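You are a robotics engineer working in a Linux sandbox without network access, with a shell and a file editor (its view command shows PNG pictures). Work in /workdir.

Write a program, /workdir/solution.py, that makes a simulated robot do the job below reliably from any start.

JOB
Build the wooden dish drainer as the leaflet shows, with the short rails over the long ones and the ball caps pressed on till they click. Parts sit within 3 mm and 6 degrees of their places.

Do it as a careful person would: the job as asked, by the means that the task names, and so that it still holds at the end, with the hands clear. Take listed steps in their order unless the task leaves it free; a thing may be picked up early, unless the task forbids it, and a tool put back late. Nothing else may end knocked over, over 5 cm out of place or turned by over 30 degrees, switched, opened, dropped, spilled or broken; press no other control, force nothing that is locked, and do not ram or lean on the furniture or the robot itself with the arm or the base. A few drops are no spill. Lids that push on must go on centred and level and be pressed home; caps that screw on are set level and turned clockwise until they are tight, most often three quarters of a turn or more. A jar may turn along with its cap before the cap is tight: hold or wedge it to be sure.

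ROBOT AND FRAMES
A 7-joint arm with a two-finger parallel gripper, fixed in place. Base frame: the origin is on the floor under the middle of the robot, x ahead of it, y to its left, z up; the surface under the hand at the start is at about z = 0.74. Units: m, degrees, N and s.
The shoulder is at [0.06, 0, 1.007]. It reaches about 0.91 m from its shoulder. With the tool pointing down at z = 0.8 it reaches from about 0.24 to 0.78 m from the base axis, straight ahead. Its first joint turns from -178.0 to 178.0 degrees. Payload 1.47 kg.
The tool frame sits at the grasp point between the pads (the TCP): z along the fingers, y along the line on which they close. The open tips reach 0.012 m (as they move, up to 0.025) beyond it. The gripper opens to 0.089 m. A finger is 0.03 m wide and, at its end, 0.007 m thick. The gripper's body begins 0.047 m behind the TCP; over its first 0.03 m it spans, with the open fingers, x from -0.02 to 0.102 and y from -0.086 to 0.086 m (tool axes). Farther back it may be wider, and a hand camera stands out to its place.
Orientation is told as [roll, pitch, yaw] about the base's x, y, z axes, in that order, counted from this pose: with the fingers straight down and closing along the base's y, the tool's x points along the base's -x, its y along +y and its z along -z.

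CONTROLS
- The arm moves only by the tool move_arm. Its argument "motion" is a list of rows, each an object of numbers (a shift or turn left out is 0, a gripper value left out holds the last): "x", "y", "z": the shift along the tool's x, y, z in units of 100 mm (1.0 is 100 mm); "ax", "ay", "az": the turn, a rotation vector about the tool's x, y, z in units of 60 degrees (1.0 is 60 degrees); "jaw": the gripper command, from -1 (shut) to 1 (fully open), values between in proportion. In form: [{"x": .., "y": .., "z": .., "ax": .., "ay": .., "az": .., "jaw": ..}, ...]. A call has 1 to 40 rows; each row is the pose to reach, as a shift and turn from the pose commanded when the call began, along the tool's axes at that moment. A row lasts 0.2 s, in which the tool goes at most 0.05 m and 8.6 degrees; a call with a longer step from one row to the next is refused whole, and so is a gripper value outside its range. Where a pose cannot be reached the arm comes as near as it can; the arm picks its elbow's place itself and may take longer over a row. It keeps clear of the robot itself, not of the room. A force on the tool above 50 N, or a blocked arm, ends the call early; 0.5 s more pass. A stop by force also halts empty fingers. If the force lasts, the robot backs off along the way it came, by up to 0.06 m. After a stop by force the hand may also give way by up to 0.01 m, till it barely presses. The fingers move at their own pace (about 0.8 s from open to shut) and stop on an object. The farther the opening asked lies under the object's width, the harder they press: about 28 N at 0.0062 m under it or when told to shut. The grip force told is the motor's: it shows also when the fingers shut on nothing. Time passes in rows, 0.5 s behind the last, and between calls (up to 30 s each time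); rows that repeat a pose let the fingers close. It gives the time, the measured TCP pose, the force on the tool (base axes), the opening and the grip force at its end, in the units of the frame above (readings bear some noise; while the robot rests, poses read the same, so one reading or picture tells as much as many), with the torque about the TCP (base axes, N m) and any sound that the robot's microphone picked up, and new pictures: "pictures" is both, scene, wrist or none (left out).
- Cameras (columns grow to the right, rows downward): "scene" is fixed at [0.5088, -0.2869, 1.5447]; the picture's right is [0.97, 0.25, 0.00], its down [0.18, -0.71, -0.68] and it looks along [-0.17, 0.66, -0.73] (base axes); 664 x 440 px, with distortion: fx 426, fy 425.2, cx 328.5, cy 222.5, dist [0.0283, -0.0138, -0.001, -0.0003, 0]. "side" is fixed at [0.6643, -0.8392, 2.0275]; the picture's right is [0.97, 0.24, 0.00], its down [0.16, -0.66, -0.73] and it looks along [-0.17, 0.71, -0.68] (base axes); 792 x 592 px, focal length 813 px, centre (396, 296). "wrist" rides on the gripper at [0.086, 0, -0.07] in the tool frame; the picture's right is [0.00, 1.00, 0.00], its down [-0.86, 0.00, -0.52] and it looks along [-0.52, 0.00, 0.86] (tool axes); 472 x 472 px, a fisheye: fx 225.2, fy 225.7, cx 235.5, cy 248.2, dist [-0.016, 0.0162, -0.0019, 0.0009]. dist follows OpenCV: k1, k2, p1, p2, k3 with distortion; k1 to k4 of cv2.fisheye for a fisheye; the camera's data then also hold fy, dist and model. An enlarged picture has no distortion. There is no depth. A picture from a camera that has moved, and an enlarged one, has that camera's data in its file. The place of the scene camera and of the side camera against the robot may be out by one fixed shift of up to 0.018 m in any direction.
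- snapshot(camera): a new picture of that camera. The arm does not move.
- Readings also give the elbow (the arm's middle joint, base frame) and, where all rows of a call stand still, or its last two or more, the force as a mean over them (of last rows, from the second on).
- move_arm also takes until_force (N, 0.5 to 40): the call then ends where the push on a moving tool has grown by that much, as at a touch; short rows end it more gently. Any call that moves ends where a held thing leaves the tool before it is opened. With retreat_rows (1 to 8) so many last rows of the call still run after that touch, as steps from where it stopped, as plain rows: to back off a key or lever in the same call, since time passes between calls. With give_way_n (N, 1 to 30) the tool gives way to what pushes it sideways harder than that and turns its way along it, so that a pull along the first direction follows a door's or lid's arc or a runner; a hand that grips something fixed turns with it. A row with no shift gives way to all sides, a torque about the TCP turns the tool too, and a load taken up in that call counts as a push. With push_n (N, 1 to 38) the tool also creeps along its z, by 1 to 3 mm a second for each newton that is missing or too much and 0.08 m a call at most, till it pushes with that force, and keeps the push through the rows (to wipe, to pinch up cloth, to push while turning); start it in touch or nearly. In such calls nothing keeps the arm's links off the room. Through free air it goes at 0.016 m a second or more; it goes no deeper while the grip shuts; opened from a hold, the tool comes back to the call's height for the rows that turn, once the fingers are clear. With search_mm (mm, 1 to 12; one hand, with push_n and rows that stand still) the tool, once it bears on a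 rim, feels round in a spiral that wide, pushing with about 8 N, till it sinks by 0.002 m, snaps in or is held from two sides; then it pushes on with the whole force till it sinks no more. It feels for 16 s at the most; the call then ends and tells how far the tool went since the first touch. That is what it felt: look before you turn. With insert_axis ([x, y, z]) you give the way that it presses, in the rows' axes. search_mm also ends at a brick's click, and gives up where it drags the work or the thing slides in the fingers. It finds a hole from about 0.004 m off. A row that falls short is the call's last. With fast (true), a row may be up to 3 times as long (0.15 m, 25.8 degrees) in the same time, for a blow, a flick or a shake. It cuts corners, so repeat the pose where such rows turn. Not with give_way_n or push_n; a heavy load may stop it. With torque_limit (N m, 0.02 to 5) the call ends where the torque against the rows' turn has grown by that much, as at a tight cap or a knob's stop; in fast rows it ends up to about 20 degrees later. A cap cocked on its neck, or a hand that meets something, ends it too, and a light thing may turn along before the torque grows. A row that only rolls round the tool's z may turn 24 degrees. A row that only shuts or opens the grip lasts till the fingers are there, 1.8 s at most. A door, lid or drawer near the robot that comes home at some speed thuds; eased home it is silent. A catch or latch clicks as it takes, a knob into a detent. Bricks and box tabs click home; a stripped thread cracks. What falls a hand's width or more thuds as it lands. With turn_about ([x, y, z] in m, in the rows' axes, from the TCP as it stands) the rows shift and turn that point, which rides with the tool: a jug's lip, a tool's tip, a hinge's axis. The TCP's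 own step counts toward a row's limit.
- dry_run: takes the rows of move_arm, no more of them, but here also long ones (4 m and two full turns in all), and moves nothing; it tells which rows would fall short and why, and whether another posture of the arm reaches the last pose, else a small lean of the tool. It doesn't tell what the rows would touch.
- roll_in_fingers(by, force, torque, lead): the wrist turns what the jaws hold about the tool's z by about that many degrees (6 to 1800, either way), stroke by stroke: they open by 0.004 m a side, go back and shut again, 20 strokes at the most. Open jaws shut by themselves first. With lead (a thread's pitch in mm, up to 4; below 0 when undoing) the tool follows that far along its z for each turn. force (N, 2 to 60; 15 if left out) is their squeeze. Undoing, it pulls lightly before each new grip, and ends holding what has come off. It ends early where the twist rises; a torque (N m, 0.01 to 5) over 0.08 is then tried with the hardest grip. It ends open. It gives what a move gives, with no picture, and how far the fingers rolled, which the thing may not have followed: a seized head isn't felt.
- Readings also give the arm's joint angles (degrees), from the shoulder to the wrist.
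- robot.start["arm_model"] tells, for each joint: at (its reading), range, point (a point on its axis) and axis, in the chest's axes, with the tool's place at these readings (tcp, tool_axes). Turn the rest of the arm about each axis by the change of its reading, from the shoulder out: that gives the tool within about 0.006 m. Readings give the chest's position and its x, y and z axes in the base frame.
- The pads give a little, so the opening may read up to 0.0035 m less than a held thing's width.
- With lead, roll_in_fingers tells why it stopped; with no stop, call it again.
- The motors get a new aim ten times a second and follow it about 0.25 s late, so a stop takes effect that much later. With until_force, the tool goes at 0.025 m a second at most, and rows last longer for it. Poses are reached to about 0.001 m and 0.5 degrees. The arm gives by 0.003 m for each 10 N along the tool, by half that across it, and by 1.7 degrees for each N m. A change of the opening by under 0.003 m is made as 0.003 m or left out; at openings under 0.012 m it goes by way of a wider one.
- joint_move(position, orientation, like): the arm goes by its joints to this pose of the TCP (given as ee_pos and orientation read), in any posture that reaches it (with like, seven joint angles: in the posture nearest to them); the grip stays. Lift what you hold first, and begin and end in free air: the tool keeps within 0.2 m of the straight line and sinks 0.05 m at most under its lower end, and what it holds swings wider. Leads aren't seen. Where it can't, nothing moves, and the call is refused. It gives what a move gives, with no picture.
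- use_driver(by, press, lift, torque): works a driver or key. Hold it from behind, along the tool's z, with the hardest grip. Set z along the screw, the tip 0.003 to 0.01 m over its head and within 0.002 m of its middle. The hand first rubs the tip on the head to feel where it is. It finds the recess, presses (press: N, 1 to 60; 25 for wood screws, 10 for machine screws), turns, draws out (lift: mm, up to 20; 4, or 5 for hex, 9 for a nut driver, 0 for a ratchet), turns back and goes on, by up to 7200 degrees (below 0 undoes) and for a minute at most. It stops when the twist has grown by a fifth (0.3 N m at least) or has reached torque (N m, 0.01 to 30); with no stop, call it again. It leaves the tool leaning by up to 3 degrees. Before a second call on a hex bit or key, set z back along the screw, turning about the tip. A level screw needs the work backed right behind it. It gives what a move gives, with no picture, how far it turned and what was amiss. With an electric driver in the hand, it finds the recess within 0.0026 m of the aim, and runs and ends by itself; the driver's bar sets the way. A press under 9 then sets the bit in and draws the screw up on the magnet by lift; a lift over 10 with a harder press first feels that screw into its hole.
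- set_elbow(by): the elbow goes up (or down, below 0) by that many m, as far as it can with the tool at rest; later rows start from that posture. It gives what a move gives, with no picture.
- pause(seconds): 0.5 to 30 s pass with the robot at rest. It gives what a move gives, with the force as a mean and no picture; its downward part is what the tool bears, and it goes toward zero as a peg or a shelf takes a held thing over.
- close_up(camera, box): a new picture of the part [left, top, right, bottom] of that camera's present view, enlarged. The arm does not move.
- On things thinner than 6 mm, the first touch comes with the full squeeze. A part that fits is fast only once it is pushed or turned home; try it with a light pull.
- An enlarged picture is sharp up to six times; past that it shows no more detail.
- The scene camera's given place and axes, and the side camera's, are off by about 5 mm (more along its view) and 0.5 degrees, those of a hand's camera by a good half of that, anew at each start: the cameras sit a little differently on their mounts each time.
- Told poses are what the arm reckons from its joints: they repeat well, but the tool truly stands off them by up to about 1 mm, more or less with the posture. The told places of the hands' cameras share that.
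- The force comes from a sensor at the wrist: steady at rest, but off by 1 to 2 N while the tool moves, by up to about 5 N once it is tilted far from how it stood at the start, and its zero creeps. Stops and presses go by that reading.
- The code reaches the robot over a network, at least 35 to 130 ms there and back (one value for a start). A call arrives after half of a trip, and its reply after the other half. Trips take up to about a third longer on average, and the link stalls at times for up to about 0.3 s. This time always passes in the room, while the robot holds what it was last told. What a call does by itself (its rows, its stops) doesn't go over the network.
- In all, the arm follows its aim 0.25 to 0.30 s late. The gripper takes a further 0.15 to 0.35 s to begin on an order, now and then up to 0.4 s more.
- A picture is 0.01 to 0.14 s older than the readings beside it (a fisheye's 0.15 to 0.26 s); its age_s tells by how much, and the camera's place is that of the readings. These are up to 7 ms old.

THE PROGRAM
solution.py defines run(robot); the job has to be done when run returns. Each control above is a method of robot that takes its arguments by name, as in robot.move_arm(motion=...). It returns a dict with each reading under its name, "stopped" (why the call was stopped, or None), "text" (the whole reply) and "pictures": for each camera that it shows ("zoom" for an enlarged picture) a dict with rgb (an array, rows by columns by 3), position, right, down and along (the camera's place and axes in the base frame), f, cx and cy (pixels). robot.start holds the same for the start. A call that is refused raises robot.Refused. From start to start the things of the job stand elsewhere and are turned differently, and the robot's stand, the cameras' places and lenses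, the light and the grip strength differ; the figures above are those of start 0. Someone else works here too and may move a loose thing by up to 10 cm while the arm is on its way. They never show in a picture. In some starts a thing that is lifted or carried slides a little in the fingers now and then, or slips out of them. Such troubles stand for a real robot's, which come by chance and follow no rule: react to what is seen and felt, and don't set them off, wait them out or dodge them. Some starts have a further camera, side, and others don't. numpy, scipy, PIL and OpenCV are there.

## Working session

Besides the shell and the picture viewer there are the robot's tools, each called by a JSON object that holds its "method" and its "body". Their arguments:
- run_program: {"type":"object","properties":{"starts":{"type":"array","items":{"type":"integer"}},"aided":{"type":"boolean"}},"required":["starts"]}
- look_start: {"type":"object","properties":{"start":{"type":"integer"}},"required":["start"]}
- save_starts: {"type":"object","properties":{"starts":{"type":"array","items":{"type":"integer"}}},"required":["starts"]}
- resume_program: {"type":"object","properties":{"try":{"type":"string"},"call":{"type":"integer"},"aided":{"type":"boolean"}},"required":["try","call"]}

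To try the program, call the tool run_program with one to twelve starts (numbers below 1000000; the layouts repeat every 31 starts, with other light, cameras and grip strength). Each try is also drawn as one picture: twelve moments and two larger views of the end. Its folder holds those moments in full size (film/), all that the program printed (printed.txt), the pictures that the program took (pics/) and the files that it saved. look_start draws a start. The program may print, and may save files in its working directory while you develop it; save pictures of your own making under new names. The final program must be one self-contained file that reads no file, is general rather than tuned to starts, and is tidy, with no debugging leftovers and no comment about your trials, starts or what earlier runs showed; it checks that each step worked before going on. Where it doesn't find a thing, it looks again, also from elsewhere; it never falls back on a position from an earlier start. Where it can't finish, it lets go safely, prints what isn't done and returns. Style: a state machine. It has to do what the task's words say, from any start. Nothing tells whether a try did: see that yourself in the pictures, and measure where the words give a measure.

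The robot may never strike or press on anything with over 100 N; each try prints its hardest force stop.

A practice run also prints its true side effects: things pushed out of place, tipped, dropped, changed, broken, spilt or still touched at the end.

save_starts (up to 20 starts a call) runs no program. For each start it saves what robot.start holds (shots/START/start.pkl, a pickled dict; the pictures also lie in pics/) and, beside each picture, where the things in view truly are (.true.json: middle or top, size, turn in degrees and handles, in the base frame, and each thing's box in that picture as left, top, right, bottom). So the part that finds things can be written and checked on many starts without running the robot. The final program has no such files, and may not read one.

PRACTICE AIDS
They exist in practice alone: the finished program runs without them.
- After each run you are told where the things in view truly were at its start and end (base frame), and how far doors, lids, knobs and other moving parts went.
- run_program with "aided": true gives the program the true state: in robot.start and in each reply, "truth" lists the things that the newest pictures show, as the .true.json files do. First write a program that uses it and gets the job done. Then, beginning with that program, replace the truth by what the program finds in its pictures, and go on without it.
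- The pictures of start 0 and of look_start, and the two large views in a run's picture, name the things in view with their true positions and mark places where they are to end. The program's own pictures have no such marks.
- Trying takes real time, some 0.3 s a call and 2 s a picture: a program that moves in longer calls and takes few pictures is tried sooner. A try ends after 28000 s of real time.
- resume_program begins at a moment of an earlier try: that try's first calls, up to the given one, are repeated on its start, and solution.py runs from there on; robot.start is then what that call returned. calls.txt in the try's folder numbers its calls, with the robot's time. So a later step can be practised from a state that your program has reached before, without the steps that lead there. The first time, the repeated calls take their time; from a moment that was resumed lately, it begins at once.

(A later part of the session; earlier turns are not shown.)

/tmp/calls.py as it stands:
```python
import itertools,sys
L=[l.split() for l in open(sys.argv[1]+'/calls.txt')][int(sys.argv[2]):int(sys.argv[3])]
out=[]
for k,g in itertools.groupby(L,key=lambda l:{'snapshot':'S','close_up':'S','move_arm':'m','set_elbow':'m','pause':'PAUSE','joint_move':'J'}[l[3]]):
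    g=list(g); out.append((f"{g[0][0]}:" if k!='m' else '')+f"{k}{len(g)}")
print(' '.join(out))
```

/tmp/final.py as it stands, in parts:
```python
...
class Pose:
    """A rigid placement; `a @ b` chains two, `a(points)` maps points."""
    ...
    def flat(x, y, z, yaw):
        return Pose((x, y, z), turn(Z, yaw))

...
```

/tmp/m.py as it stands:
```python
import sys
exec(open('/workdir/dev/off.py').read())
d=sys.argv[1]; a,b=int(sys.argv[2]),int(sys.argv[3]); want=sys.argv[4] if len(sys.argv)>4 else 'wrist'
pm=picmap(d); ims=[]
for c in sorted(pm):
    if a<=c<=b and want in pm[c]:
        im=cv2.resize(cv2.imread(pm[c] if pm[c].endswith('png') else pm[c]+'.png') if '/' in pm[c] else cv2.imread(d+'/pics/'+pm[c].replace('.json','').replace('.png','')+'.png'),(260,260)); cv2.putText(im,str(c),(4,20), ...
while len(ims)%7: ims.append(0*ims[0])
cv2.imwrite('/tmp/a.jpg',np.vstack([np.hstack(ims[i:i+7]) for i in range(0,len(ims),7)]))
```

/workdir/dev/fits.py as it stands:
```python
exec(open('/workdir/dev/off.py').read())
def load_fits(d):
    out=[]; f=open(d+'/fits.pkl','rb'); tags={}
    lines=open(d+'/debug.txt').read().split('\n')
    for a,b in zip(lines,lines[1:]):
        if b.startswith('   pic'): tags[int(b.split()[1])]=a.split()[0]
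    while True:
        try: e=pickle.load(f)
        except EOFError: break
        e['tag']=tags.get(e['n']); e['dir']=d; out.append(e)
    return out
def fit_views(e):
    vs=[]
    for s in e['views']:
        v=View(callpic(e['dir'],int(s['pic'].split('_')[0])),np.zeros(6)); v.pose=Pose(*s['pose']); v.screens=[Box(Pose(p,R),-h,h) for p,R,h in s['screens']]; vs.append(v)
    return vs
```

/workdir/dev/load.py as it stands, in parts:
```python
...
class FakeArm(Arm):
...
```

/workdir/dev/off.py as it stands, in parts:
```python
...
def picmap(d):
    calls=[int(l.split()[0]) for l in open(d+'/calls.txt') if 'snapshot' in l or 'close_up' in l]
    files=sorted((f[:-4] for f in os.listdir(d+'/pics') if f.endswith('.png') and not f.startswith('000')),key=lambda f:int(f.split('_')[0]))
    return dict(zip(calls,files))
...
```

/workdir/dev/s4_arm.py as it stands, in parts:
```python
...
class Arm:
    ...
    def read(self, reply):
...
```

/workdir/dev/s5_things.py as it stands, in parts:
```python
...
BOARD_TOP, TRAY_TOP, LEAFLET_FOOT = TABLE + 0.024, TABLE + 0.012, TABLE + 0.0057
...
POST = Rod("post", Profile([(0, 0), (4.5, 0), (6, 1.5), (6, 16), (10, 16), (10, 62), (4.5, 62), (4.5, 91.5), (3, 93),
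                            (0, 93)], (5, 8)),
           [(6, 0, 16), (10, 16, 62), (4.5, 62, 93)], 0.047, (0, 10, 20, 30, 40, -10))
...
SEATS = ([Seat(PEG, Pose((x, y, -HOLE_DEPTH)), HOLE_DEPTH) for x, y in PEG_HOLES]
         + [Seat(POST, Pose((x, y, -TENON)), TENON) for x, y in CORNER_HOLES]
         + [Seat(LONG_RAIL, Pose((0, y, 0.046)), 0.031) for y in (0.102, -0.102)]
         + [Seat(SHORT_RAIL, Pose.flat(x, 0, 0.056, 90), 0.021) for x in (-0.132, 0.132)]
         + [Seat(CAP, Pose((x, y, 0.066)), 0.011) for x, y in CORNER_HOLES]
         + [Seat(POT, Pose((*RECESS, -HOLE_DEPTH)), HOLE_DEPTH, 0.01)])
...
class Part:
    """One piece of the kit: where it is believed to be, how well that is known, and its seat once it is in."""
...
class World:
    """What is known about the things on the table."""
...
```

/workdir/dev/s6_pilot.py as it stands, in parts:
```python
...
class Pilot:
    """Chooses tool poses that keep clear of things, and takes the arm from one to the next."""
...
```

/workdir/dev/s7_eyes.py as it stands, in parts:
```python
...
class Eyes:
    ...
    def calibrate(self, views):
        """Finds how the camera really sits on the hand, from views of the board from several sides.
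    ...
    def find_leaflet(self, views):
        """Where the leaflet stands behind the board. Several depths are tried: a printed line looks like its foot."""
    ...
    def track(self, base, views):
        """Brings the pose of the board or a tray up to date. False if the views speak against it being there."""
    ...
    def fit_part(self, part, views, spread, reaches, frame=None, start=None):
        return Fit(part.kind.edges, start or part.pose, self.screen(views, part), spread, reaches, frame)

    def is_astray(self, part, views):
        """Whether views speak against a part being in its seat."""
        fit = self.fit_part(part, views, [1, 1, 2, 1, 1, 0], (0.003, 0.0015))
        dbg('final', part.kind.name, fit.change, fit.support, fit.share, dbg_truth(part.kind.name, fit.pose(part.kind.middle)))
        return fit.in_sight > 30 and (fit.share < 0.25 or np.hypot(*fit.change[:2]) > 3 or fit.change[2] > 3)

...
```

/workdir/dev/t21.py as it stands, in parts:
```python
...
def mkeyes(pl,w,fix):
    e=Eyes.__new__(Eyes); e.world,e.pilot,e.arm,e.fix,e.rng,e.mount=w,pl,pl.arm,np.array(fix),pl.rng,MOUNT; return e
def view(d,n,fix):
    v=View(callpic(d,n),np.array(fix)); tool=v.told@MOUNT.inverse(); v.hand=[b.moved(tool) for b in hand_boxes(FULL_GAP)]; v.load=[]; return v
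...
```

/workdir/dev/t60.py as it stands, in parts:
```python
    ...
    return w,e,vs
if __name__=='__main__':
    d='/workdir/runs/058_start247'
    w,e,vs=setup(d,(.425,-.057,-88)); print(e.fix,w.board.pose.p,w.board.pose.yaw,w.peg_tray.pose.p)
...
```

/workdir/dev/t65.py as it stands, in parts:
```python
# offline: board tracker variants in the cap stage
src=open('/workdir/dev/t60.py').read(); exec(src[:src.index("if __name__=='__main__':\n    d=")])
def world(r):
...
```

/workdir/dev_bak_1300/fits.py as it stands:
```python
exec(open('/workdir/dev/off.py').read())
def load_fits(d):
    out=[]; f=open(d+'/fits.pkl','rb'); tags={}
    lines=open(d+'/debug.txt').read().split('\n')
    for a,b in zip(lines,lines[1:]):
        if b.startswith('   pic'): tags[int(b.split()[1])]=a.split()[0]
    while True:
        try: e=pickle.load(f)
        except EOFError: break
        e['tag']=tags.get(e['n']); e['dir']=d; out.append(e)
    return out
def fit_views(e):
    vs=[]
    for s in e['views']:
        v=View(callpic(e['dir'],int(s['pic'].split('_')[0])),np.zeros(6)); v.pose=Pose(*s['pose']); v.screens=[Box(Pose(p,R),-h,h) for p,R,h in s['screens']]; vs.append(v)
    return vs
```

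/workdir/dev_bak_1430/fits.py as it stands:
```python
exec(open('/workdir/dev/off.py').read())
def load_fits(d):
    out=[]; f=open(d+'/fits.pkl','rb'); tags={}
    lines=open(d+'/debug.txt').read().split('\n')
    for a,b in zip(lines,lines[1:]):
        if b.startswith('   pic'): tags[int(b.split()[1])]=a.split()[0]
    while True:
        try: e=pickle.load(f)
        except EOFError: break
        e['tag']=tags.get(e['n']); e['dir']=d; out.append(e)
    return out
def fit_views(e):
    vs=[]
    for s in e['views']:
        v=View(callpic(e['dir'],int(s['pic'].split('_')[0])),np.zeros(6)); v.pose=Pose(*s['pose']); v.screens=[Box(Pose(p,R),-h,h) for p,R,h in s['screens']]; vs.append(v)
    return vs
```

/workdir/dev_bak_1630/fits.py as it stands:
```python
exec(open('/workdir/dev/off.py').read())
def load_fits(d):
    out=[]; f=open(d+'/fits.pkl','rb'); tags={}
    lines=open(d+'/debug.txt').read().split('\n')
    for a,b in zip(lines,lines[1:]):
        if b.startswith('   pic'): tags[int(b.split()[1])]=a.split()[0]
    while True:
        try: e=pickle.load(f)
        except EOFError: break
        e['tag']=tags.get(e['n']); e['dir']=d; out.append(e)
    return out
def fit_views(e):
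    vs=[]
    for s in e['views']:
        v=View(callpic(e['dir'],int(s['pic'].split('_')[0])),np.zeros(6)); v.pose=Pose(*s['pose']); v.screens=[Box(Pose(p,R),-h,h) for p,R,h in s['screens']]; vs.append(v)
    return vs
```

```bash
cd /workdir; cat > dev/t70.py <<'E'
# offline: final inspections of tidy runs; fit values of every seated part
src=open('/workdir/dev/t60.py').read(); exec(src[:src.index("if __name__=='__main__':\n    d=")])
RUNS={'061_start234':(.535,.021,-89),'061_start237':(.419,.45,-46),'061_start239':(.439,.37,-45),'061_start240':(.533,.114,-94),'061_start242':(.513,.071,-90),'061_start243':(.482,-.079,-90),'060_start227':(.531,.138,-98)}
def job(name):
    d='/workdir/runs/'+name; b=RUNS[name]
    pm=sorted(picmap(d))
    w=World(); w.board.pose=Pose.flat(b[0],b[1],BOARD_TOP,b[2]); pl=Pilot(FakeArm(),w); e=mkeyes(pl,w,np.zeros(6))
    vs=[view(d,c,np.zeros(6)) for c in pm[1:10]]; e.calibrate(vs)
    w.leaflet=e.find_leaflet(vs[:3])
    for s in SEATS:
        p=Part(s.kind,w.board.pose@s.pose,w.board); p.seat=s; w.parts.append(p)
    views=[view(d,c,e.fix) for c in pm[-3:]]
    B=w.board.pose; e.track(w.board,views)
    out=[f'{name} fix {e.fix.round(1)} board {((w.board.pose.p-B.p)*1000).round(1)}']
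    for p in w.parts:
        f=e.fit_part(p,views,[1,1,2,1,1,0],(0.003,0.0015))
        if p.kind is POST or f.share<.4 or np.hypot(*f.change[:2])>2 or f.change[2]>2:
            out.append(f'   {p.kind.name:10s} sight {f.in_sight:4d} share {f.share:.2f} change {f.change[:5].round(1)} {"ASTRAY" if e.is_astray(p,views) else ""}')
    return '\n'.join(out)
if __name__=='__main__':
    from multiprocessing import Pool
    with Pool(2) as p:
        for o in p.imap(job,RUNS): print(o)
E
time python3 dev/t70.py
```

```text
061_start234 fix [ 0.7 -2.7  2.7 -0.1  0.3 -0.1] board [ 0.9 -0.3  0. ]
   post       sight   20 share 0.80 change [-0.2 -0.1  0.1  0.1 -0.1] 
   post       sight   38 share 0.74 change [ 0.  -0.5 -1.3  0.3  0.1] 
   post       sight   19 share 0.63 change [ 0.1 -0.2 -0.   0.3  0.2] 
   post       sight   31 share 0.74 change [ 0.3  0.8 -0.1 -0.7  0.3] 
   cutlery pot sight  546 share 0.37 change [ 0.3  1.7 -0.1  0.8 -0. ] 
061_start237 fix [-5.2  2.   3.   0.1  0.2 -0.1] board [0.9 0.5 0. ]
   post       sight   34 share 0.53 change [ 0.3 -0.4  3.2 -0.3  0.3] ASTRAY
   post       sight   56 share 0.66 change [ 1.  -0.7 -0.2 -0.7 -0.5] 
   post       sight   29 share 0.55 change [-1.  -1.9  1.7  0.6 -0.5] 
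   post       sight    0 share 0.00 change [0. 0. 0. 0. 0.] 
   cutlery pot sight  494 share 0.29 change [ 2.   1.   0.4  0.5 -1.3] 
061_start239 fix [ 3.8  2.1 -5.1 -0.1  0.5  0.1] board [ 0.9 -0.1  0. ]
   post       sight   33 share 0.79 change [-0.7  0.2 -0.8  0.5 -0.5] 
   post       sight   31 share 0.55 change [-0.5  0.6 -1.7 -0.2 -0.2] 
   post       sight   34 share 0.76 change [-1.  -0.8 -2.4  1.2 -0.5] 
   post       sight   26 share 0.65 change [ 0.3 -0.3  0.6  0.4  0.1] 
   cutlery pot sight  546 share 0.39 change [-0.6 -1.9  0.  -0.9  0.4] 
061_start240 fix [ 1.2 -0.8  3.6 -0.1  0.2 -0.1] board [0.7 0.6 0. ]
   post       sight   45 share 0.76 change [-0.2 -0.7 -0.5  0.3 -0.1] 
   post       sight   36 share 0.78 change [-0.3  0.  -1.1  0.8  0.1] 
   post       sight   35 share 0.71 change [-0.4 -0.8 -0.9 -0.  -0.3] 
   post       sight   52 share 0.79 change [ 0.2 -0.2  0.1  0.9  0.1] 
   cutlery pot sight  546 share 0.33 change [-1.4  0.7  0.1  0.3  0.6] 
061_start242 fix [-1.3 -1.  -3.8 -0.3 -0.   0.2] board [0.7 0.1 0. ]
   post       sight   37 share 0.78 change [-0.2  0.3 -0.7 -0.4  0.7] 
   post       sight    4 share 0.33 change [ 0.3 -0.7  0.1  0.3  0.2] 
   post       sight   37 share 0.68 change [ 0.2 -0.2 -1.  -0.2 -0. ] 
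   post       sight   44 share 0.86 change [-0.  -0.3 -1.2  0.1  0.7] 
   cutlery pot sight  538 share 0.35 change [-1.   0.6  0.1  0.2  0.5] 
061_start243 fix [ 0.9  1.1  0.6 -0.5  0.1 -0.1] board [ 0.9 -0.2  0. ]
   post       sight   48 share 0.69 change [-0.3  0.9 -0.  -0.  -0.2] 
   post       sight   42 share 0.76 change [-0.2  0.1 -0.5  0.5  0.2] 
   post       sight   41 share 0.73 change [-0.7 -0.2 -0.4 -0.3 -0.6] 
   post       sight   43 share 0.70 change [-0.3  1.1  0.2 -0.4 -0.5] 
060_start227 fix [ 1.2 -0.8 -4.5 -0.2 -0.2 -0.4] board [1.  0.5 0. ]
   post       sight   21 share 0.57 change [-0.9  0.4  0.2 -0.1 -0.3] 
   post       sight   31 share 0.52 change [ 1.5 -1.1 -0.2  0.1  0.4] 
   post       sight   50 share 0.72 change [-1.1 -0.6 -1.1  0.9  0.1] 
   post       sight   38 share 0.50 change [ 0.3 -0.2  0.3  0.3  0.2] 
   cutlery pot sight  545 share 0.29 change [-0.2  0.9 -0.3  0.6  0. ] 
real	0m16.613s
user	0m28.793s
sys	0m0.436s
```

```bash
cd /workdir; python3 /tmp/calls.py runs/061_start243 255 400; python3 /tmp/m.py runs/061_start243 280 345 zoom
```

```text
m2 258:S3 m5 266:S3 m1 270:S3 m5 278:S3 m5 286:S3 m1 290:S2 m1 293:S2 m1 296:S2 m3 301:S2 303:PAUSE1 m3 307:S2 m1 310:S2 m1 313:S2 315:PAUSE1 m2 318:S1 m2 321:S1 m2 324:S1 m1 326:S2 m1 329:S2 m2 333:S2 m1 336:S2 m6 344:S3 m22 369:S2 m1 372:S2 m2 376:S2 m2 380:S2 m6 388:S3 m10
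```

View /tmp/a.jpg

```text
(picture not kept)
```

```bash
cd /workdir; sed -n '/^class Job/,/def press_cap/p' solution.py
```

```text
class Job:
    """The state machine. Each state is a method that returns the next state, or None at the end."""

    SETBACKS_PER_STEP, SHIFTS_PER_STEP, PRESSES_PER_CAP, INSPECTIONS, LOANS = 24, 30, 3, 3, 6

    def __init__(self, robot):
        self.robot = robot
        self.arm, self.world = Arm(robot), World()
        self.pilot = Pilot(self.arm, self.world)
        self.eyes = Eyes(robot, self.arm, self.world, self.pilot)
        self.seat = self.part = self.hold = self.rest = self.goal = None
        self.setbacks = self.shifts = self.misses = self.jams = self.presses = self.inspections = self.loans = 0
        self.is_board_checked = False
        self.last_seen, self.hunts = None, 0
        self.trouble, self.dead_ends, self.flaws = "", [], []

    def run(self):
        state = self.find_board
        while state:
            try:
                state = state()
            except (Setback, self.robot.Refused, ValueError, IndexError, cv2.error) as error:
                self.trouble = str(error)
                self.setbacks += 1
                excess = self.setbacks - self.SETBACKS_PER_STEP
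                state = self.recover if excess <= 0 else self.give_up if excess <= 2 else self.report

    # -- getting to know the table

    def find_board(self):
        """Finds the board in the first pictures, or else by looking round, and confirms it from above."""
        arm, board = self.arm, self.world.board
        heading = bearing(arm.pose.p - arm.shoulder)
        if self.setbacks:
            heading = (0, 50, -50, 100, -100)[(self.setbacks - 1) % 5]
            arm.jump(arm.overlook(heading))
            views = [self.eyes.wide()]
        else:
            views = [View(picture, np.zeros(6)) for picture in self.robot.start["pictures"].values()]
        found = [search_flat([view], BOARD_EDGES, BOARD_TOP, arm.shoulder + 0.3 * level(heading), 0.65,
                             np.arange(0, 360, 3), 0.004)[0] for view in views]
        guess = max(found, key=lambda option: option[0])[1]
        arm.jump(arm.overlook(bearing(guess.p - arm.shoulder), 0.38))
        arm.run([arm.aim] * 2)
        score, fit = self.eyes.find_base(board, [self.eyes.wide()], guess.p, 0.12)
        if score < 0.4:
            raise Setback("the board is not in sight")
        board.pose = fit.pose
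        return self.survey

    def survey(self):
        """Calibrates the camera on the board and maps the leaflet, the trays and the loose parts."""
        world, eyes = self.world, self.eyes
        middle = world.board.pose.p
        heading = bearing(middle - self.arm.shoulder)
        views = []
        for side in (0, 38, -38):
            self.pilot.travel(self.arm.overlook(heading + side + 9 * np.sin(2 * self.setbacks)))
            views.append(eyes.wide())
        world.leaflet = eyes.find_leaflet(views)
        near = []
        for twist, lean in ((-80, 0), (80, 0), (0, 14)):
            self.pilot.travel(eyes.aimed_at(middle, twist, lean, 0.27))
            near += eyes.look(0.01, world.board.pose([(x, y, 0) for x, y in CORNER_HOLES]))
        eyes.calibrate(views + near)
        world.leaflet = eyes.find_leaflet(views)
        if eyes.agreement(near) < 0.25 - 0.02 * self.setbacks or not eyes.track(world.board, near):
            raise Setback("the views of the board do not agree")
        for tray in (world.peg_tray, world.rail_tray):
            score, fit = eyes.find_base(tray, views, middle, 0.5)
            if score < 0.3 or fit.share < 0.3:
                raise Setback(f"the {tray.name} is not in sight")
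            tray.pose = fit.pose
        world.stock()

        views += near[::2]
        pot = Part(POT, world.peg_tray.pose @ Pose(TRAY_POT), status=ROUGH)
        pot.pose = eyes.search(pot, views[:3], pot.middle, 0.06, 1)[0].pose
        world.parts.append(pot)
        world.parts += [Part(CAP, CAP.pose_at(ball, Z), status=ROUGH) for ball in eyes.balls(views, middle, 0.55)[:4]]
        return self.choose

    def choose(self):
        """Takes up the leaflet's next step."""
        if self.part and self.part.seat and self.part.kind is CAP and not self.part.is_pressed:
            return self.press_cap
        seat = next(iter(self.world.empty_seats()), None)
        if seat is None:
            return self.inspect
        if seat is not self.seat:
            self.seat, self.part = seat, None
            self.setbacks = self.shifts = self.misses = self.jams = self.presses = 0
            self.dead_ends, self.pilot.used_spots, self.pilot.tight_spots, self.arm.clicked = [], [], [], False
        if self.part is None or self.part.seat:
            loose = [part for part in self.world.parts if part.kind is seat.kind and not part.seat]
            if loose:
                self.part = min(loose, key=lambda part: np.linalg.norm(part.middle - self.world.board.pose.p))
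            else:
                self.part = Part(seat.kind, self.world.peg_tray.pose)
                self.world.parts.append(self.part)
                self.lose(self.part.pose)
        return {KNOWN: self.approach, ROUGH: self.study, LOST: self.hunt}[self.part.status]

    # -- finding a part

    def lose(self, pose):
        """Notes that the part has to be searched for."""
        part = self.part
        part.pose, part.status, part.seat = pose, LOST, None
        if self.last_seen is None:
            self.last_seen, self.hunts = at_height(part.middle, TRAY_TOP + 0.02), 0

    def look_round(self, centre, distance, closely=False):
        """Views of a place from three sides. They also show whether the board, or the part's tray, has moved."""
        views = self.eyes.circle(centre, distance, self.part, closely)
        for base in self.world.bases:
            if base in (self.world.board, self.part.base):
                self.eyes.track(base, views)
        return views

    def hunt(self):
        """Searches for a part that was dropped or moved: where it was last seen, and by turns all round there."""
        part, eyes = self.part, self.eyes
        centre = self.last_seen + 0.17 * level(137.0 * self.hunts) * (self.hunts > 1 and self.hunts % 4 != 1)
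        self.hunts += 1
        views = self.look_round(centre, 0.26)
        found = eyes.candidates(part, views, centre)
        if not found:
            raise Setback(f"a {part.kind.name} cannot be found")

        def promise(guess):
            return guess.merit - 0.15 * sum(np.linalg.norm(guess.middle - point) < 0.03 for point in self.dead_ends)

        _, part.kind, part.pose = max(found, key=promise)
        part.status = ROUGH
        return self.study

    def study(self):
        """Looks closely at a part from three sides, to learn just how it stands or lies."""
        part, eyes = self.part, self.eyes
        views = self.look_round(part.middle, 0.16 if part.kind is CAP else 0.22, closely=True)
        guess = eyes.measure(part, views)
        if guess is None:
            self.dead_ends.append(part.middle)
            self.lose(part.pose)
            raise Setback(f"a {part.kind.name} is not where it was")
        part.kind, part.pose, part.status, self.last_seen = guess.kind, guess.pose, KNOWN, None
        part.seat = self.world.seat_under(part)
        part.base = self.world.board if part.seat else None
        return self.choose

    # -- handling a part

    def approach(self):
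        """Chooses a grasp, goes over it and checks the part's place from there."""
        part, kind = self.part, self.part.kind
        plan = self.pilot.plan(part, self.world.board.pose @ self.seat.pose)
        is_stuck = plan.hold is None or self.misses >= 3
        if self.pilot.load and (not is_stuck or self.shifts >= 20):
            return self.return_peg
        if (is_stuck or plan.rest) and self.shifts >= self.SHIFTS_PER_STEP:
            self.trouble = f"a {kind.name} cannot be brought into a good hold"
            return self.withdraw
        if is_stuck:
            return self.push
        self.pilot.width, self.rest = plan.width, plan.rest
        self.misses += 1
        self.pilot.travel(plan.hold, plan.opening)
        views = self.eyes.look(kind.width, *part.ends())
        frame = Pose(part.middle)
        spread = [3, 3, 0, 0, 0, 0 if kind.is_round and part.tilt < 1 else 2]
        fit = self.eyes.fit_part(part, views, spread, (0.005, 0.002, 0.001), frame)
        if fit.share < 0.3:
            part.status = ROUGH
            raise Setback(f"a {kind.name} is not where it was")
        self.hold, part.pose = fit.pose @ part.pose.inverse() @ plan.hold, fit.pose
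        return self.pick

    def push(self):
        """Pushes or drags a part that lies too tight to be taken out into the open.

        A peg serves as a stick where the fingers do not reach, as for a cap within the rails.
        """
        arm, pilot, part = self.arm, self.pilot, self.part
        may_borrow = not pilot.load and self.loans < self.LOANS
        is_caged = part.kind is CAP and self.world.is_over_board(part.middle)
        stroke = None if may_borrow and is_caged else pilot.plan_push(part)
        self.shifts, self.misses, part.status = self.shifts + 1, 0, ROUGH
        if stroke is None and (may_borrow or pilot.load):
            return self.borrow_peg if may_borrow else self.return_peg
        if stroke is None:
            raise Setback(f"a {part.kind.name} lies where the hand cannot get at it")
        lead, end, shift, is_on_top = stroke
        pilot.tight_spots.append(part.middle)
        pilot.travel(lead[0])
        arm.grip(0)
        met = any(arm.line(pose, 0.005, rest=2, until_force=5) for pose in lead)
        if not met and is_on_top:
            idle, way = arm.force, at_height(end.p - lead[-1].p, 0.0)
            arm.line(lead[-1].shifted(-0.008 * Z), 0.002, until_force=2)
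            arm.line(arm.aim.shifted(way), 0.003, push_n=3, until_force=16, insert_axis=(-arm.aim.R[2]).tolist())
            arm.ease(idle)
        elif not met:
            arm.line(end, 0.005, rest=1, until_force=6)
            shift = shift + (arm.pose.p - end.p) * [1, 1, 0]
            arm.line(lead[-1], 0.008)
        if pilot.load:
            arm.line(lead[0], 0.008)
            pilot.check_load()
        if met:
            raise Setback(f"the hand met something on its way to a {part.kind.name}")
        part.pose, part.base = part.pose.shifted(shift), None
        pilot.rise()
        return self.study

    def borrow_peg(self):
        """Draws a peg out of the board. Its seat stays reckoned as filled while it is in the hand."""
        self.loans += 1
        loan = self.pilot.plan_loan(self.part)
        if loan is None:
            raise Setback(f"a {self.part.kind.name} lies where the hand cannot get at it")
        peg, hold = loan
        self.pilot.width = PEG.width
        self.pilot.travel(hold, PEG.opening)
        self.take(peg, hold)
        return self.push

    def return_peg(self):
        """Makes the borrowed peg the part in hand again, so that it is seated before anything else."""
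        self.part, self.rest, self.jams = self.pilot.load, None, 0
        self.seat, self.part.seat = self.part.seat, None
        return self.carry

    def take(self, part, hold):
        """Comes down on a part, shuts the fingers, checks their opening and lifts."""
        arm, pilot = self.arm, self.pilot
        arm.line(Pose(at_height(hold.p, arm.aim.p[2] - 0.005), hold.R), 0.005)
        stopped = arm.line(hold, 0.005, rest=1, until_force=6)
        if stopped and arm.pose.p[2] - hold.p[2] > 0.002:
            raise Setback(f"the hand met something on its way to a {part.kind.name}")
        grip = arm.pose.inverse() @ part.pose
        arm.grip(0)
        if not pilot.holds():
            arm.grip(max(arm.gap, pilot.width) + 0.005)
            raise Setback(f"the fingers missed a {part.kind.name}")
        pilot.load, pilot.grip = part, grip.shifted(-grip(part.kind.middle)[1] * Y)
        part.base, part.status, self.misses = None, KNOWN, 0
        pilot.rise(0.03)

    def pick(self):
        """Takes the part. If that fails, it has to be looked at again."""
        self.part.status = ROUGH
        self.take(self.part, self.hold)
        return self.set_down if self.rest else self.carry

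    def set_down(self):
        """Puts the load on a free spot, from where it can be taken in a better way."""
        arm, part = self.arm, self.part
        self.pilot.travel(self.rest)
        self.shifts += 1
        arm.line(self.rest.shifted(-0.006 * Z), 0.003, until_force=3)
        self.pilot.let_go()
        self.pilot.used_spots.append(part.middle)
        part.status = ROUGH
        self.pilot.rise()
        return self.study

    def carry(self):
        """Brings the load over its seat. A cap stops a little short of it, so that it does not hide its pin."""
        goal = self.pilot.placing_pose(self.world.board.pose @ self.seat.pose)
        if goal is None:
            self.rest = self.pilot.plan_rest()
            raise Setback(f"a {self.part.kind.name} cannot be brought to its place as it is held")
        standoff = 0.025 * Z - 0.018 * level(goal.yaw) if self.part.kind is CAP else 0.012 * Z
        self.pilot.travel(goal.shifted(self.seat.entry * Z + standoff))
        return self.align

    def align(self):
        """Measures the board and the load in the same pictures."""
        arm, part, kind, seat, board = self.arm, self.part, self.part.kind, self.seat, self.world.board
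        part.pose, before = arm.pose @ self.pilot.grip, board.pose
        groups = part.ends()
        if kind.is_round:
            groups = [[part.pose.p, (board.pose @ seat.pose)(seat.entry * Z)], [part.pose(kind.height * Z)]]
        views = self.eyes.look(kind.width, *groups)
        is_confirmed, self.is_board_checked = self.is_board_checked, False
        if not self.eyes.track(board, views) and not is_confirmed:
            return self.check_board
        if before.gap_to(board.pose)[0] > 0.008:
            return self.carry
        self.pilot.grip = arm.pose.inverse() @ self.eyes.fit_load(views).pose
        target, is_clear = self.eyes.target(seat, views)
        if not is_clear and not is_confirmed:
            return self.check_board
        if not self.pilot.is_ready(target):
            return self.carry
        self.goal = self.pilot.aligned(target)
        arm.line(Pose(at_height(self.goal.p, arm.aim.p[2] - 0.002), self.goal.R), 0.005)
        return self.feel_in if kind in (CAP, POT) else self.insert

    def check_board(self):
        """Looks for the board from three sides."""
        board = self.world.board
        if not self.eyes.track(board, self.eyes.circle(board.pose.p, 0.27)):
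            raise Setback("the board is not where it was")
        self.is_board_checked = True
        return self.carry

    def lower(self, aside, force):
        """Lowers the load by feel, a little aside from its goal. Returns what the force read in free air."""
        arm, goal = self.arm, self.goal.shifted(aside)
        arm.line(goal.shifted((self.seat.entry + 0.003) * Z), 0.004, rest=2)
        arm.resync()
        idle = arm.force
        arm.line(goal.shifted(-0.008 * Z), 0.003, until_force=force)
        return idle

    def height(self):
        """How far the load is above its seat."""
        self.pilot.check_load()
        return self.arm.pose.p[2] - self.goal.p[2]

    def has_entered(self):
        return self.height() < self.seat.entry - self.seat.lead_in

    def insert(self):
        """Lowers the load. If it catches on the rim, it is pressed lightly and left to find its way."""
        arm = self.arm
        idle = self.lower(np.zeros(3), 5)
        if self.height() > 0.003:
            arm.press(9, 8, give_way_n=1.5)
            arm.ease(idle)
        if self.jams and not self.has_entered():
            arm.press(8, 3, search_mm=4)
            arm.ease(idle)
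        return self.release

    def feel_in(self):
        """Tries the load lightly at spots round the one where it sank most.

        A press would swivel a cap in the fingers, and would not guide the pot. The first spot lies a little inward,
        since the arm yields outward as it bears on something.
        """
        inward, stride = bearing(self.arm.shoulder - self.goal.p), 0.0006 if self.part.kind is CAP else 0.0012
        aside, tries = 0.0004 * level(inward), []
        while len(tries) < 12 and not self.has_entered():
            self.lower(aside, 4)
            tries.append((self.height(), aside))
            aside = min(tries, key=lambda tried: tried[0])[1] + stride * level(inward + 137.5 * len(tries))
        return self.release

    def release(self):
        """Lets go of a part that has gone in, and checks how it sits. A cap is checked by touch, as it is pressed."""
        part, board = self.part, self.world.board
        if not self.has_entered():
            self.jams += 1
            raise Setback(f"a {part.kind.name} does not go in")
        felt_home = abs(self.height()) < 0.0025
        self.pilot.let_go()
        part.pose, part.status = board.pose @ self.seat.pose, ROUGH
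        self.pilot.rise()
        part.base = board
        if part.kind is not CAP:
            views = self.eyes.look(0.03, *part.ends())
            self.eyes.track(board, views)
            shares = [guess.merit for guess in self.eyes.socketed(part, views, part.middle, 0.005)]
            if max(shares, default=0) < 0.35 or not felt_home:
                return self.study
        part.seat, part.status = self.seat, KNOWN
        return self.choose

    def press_cap(self):
```

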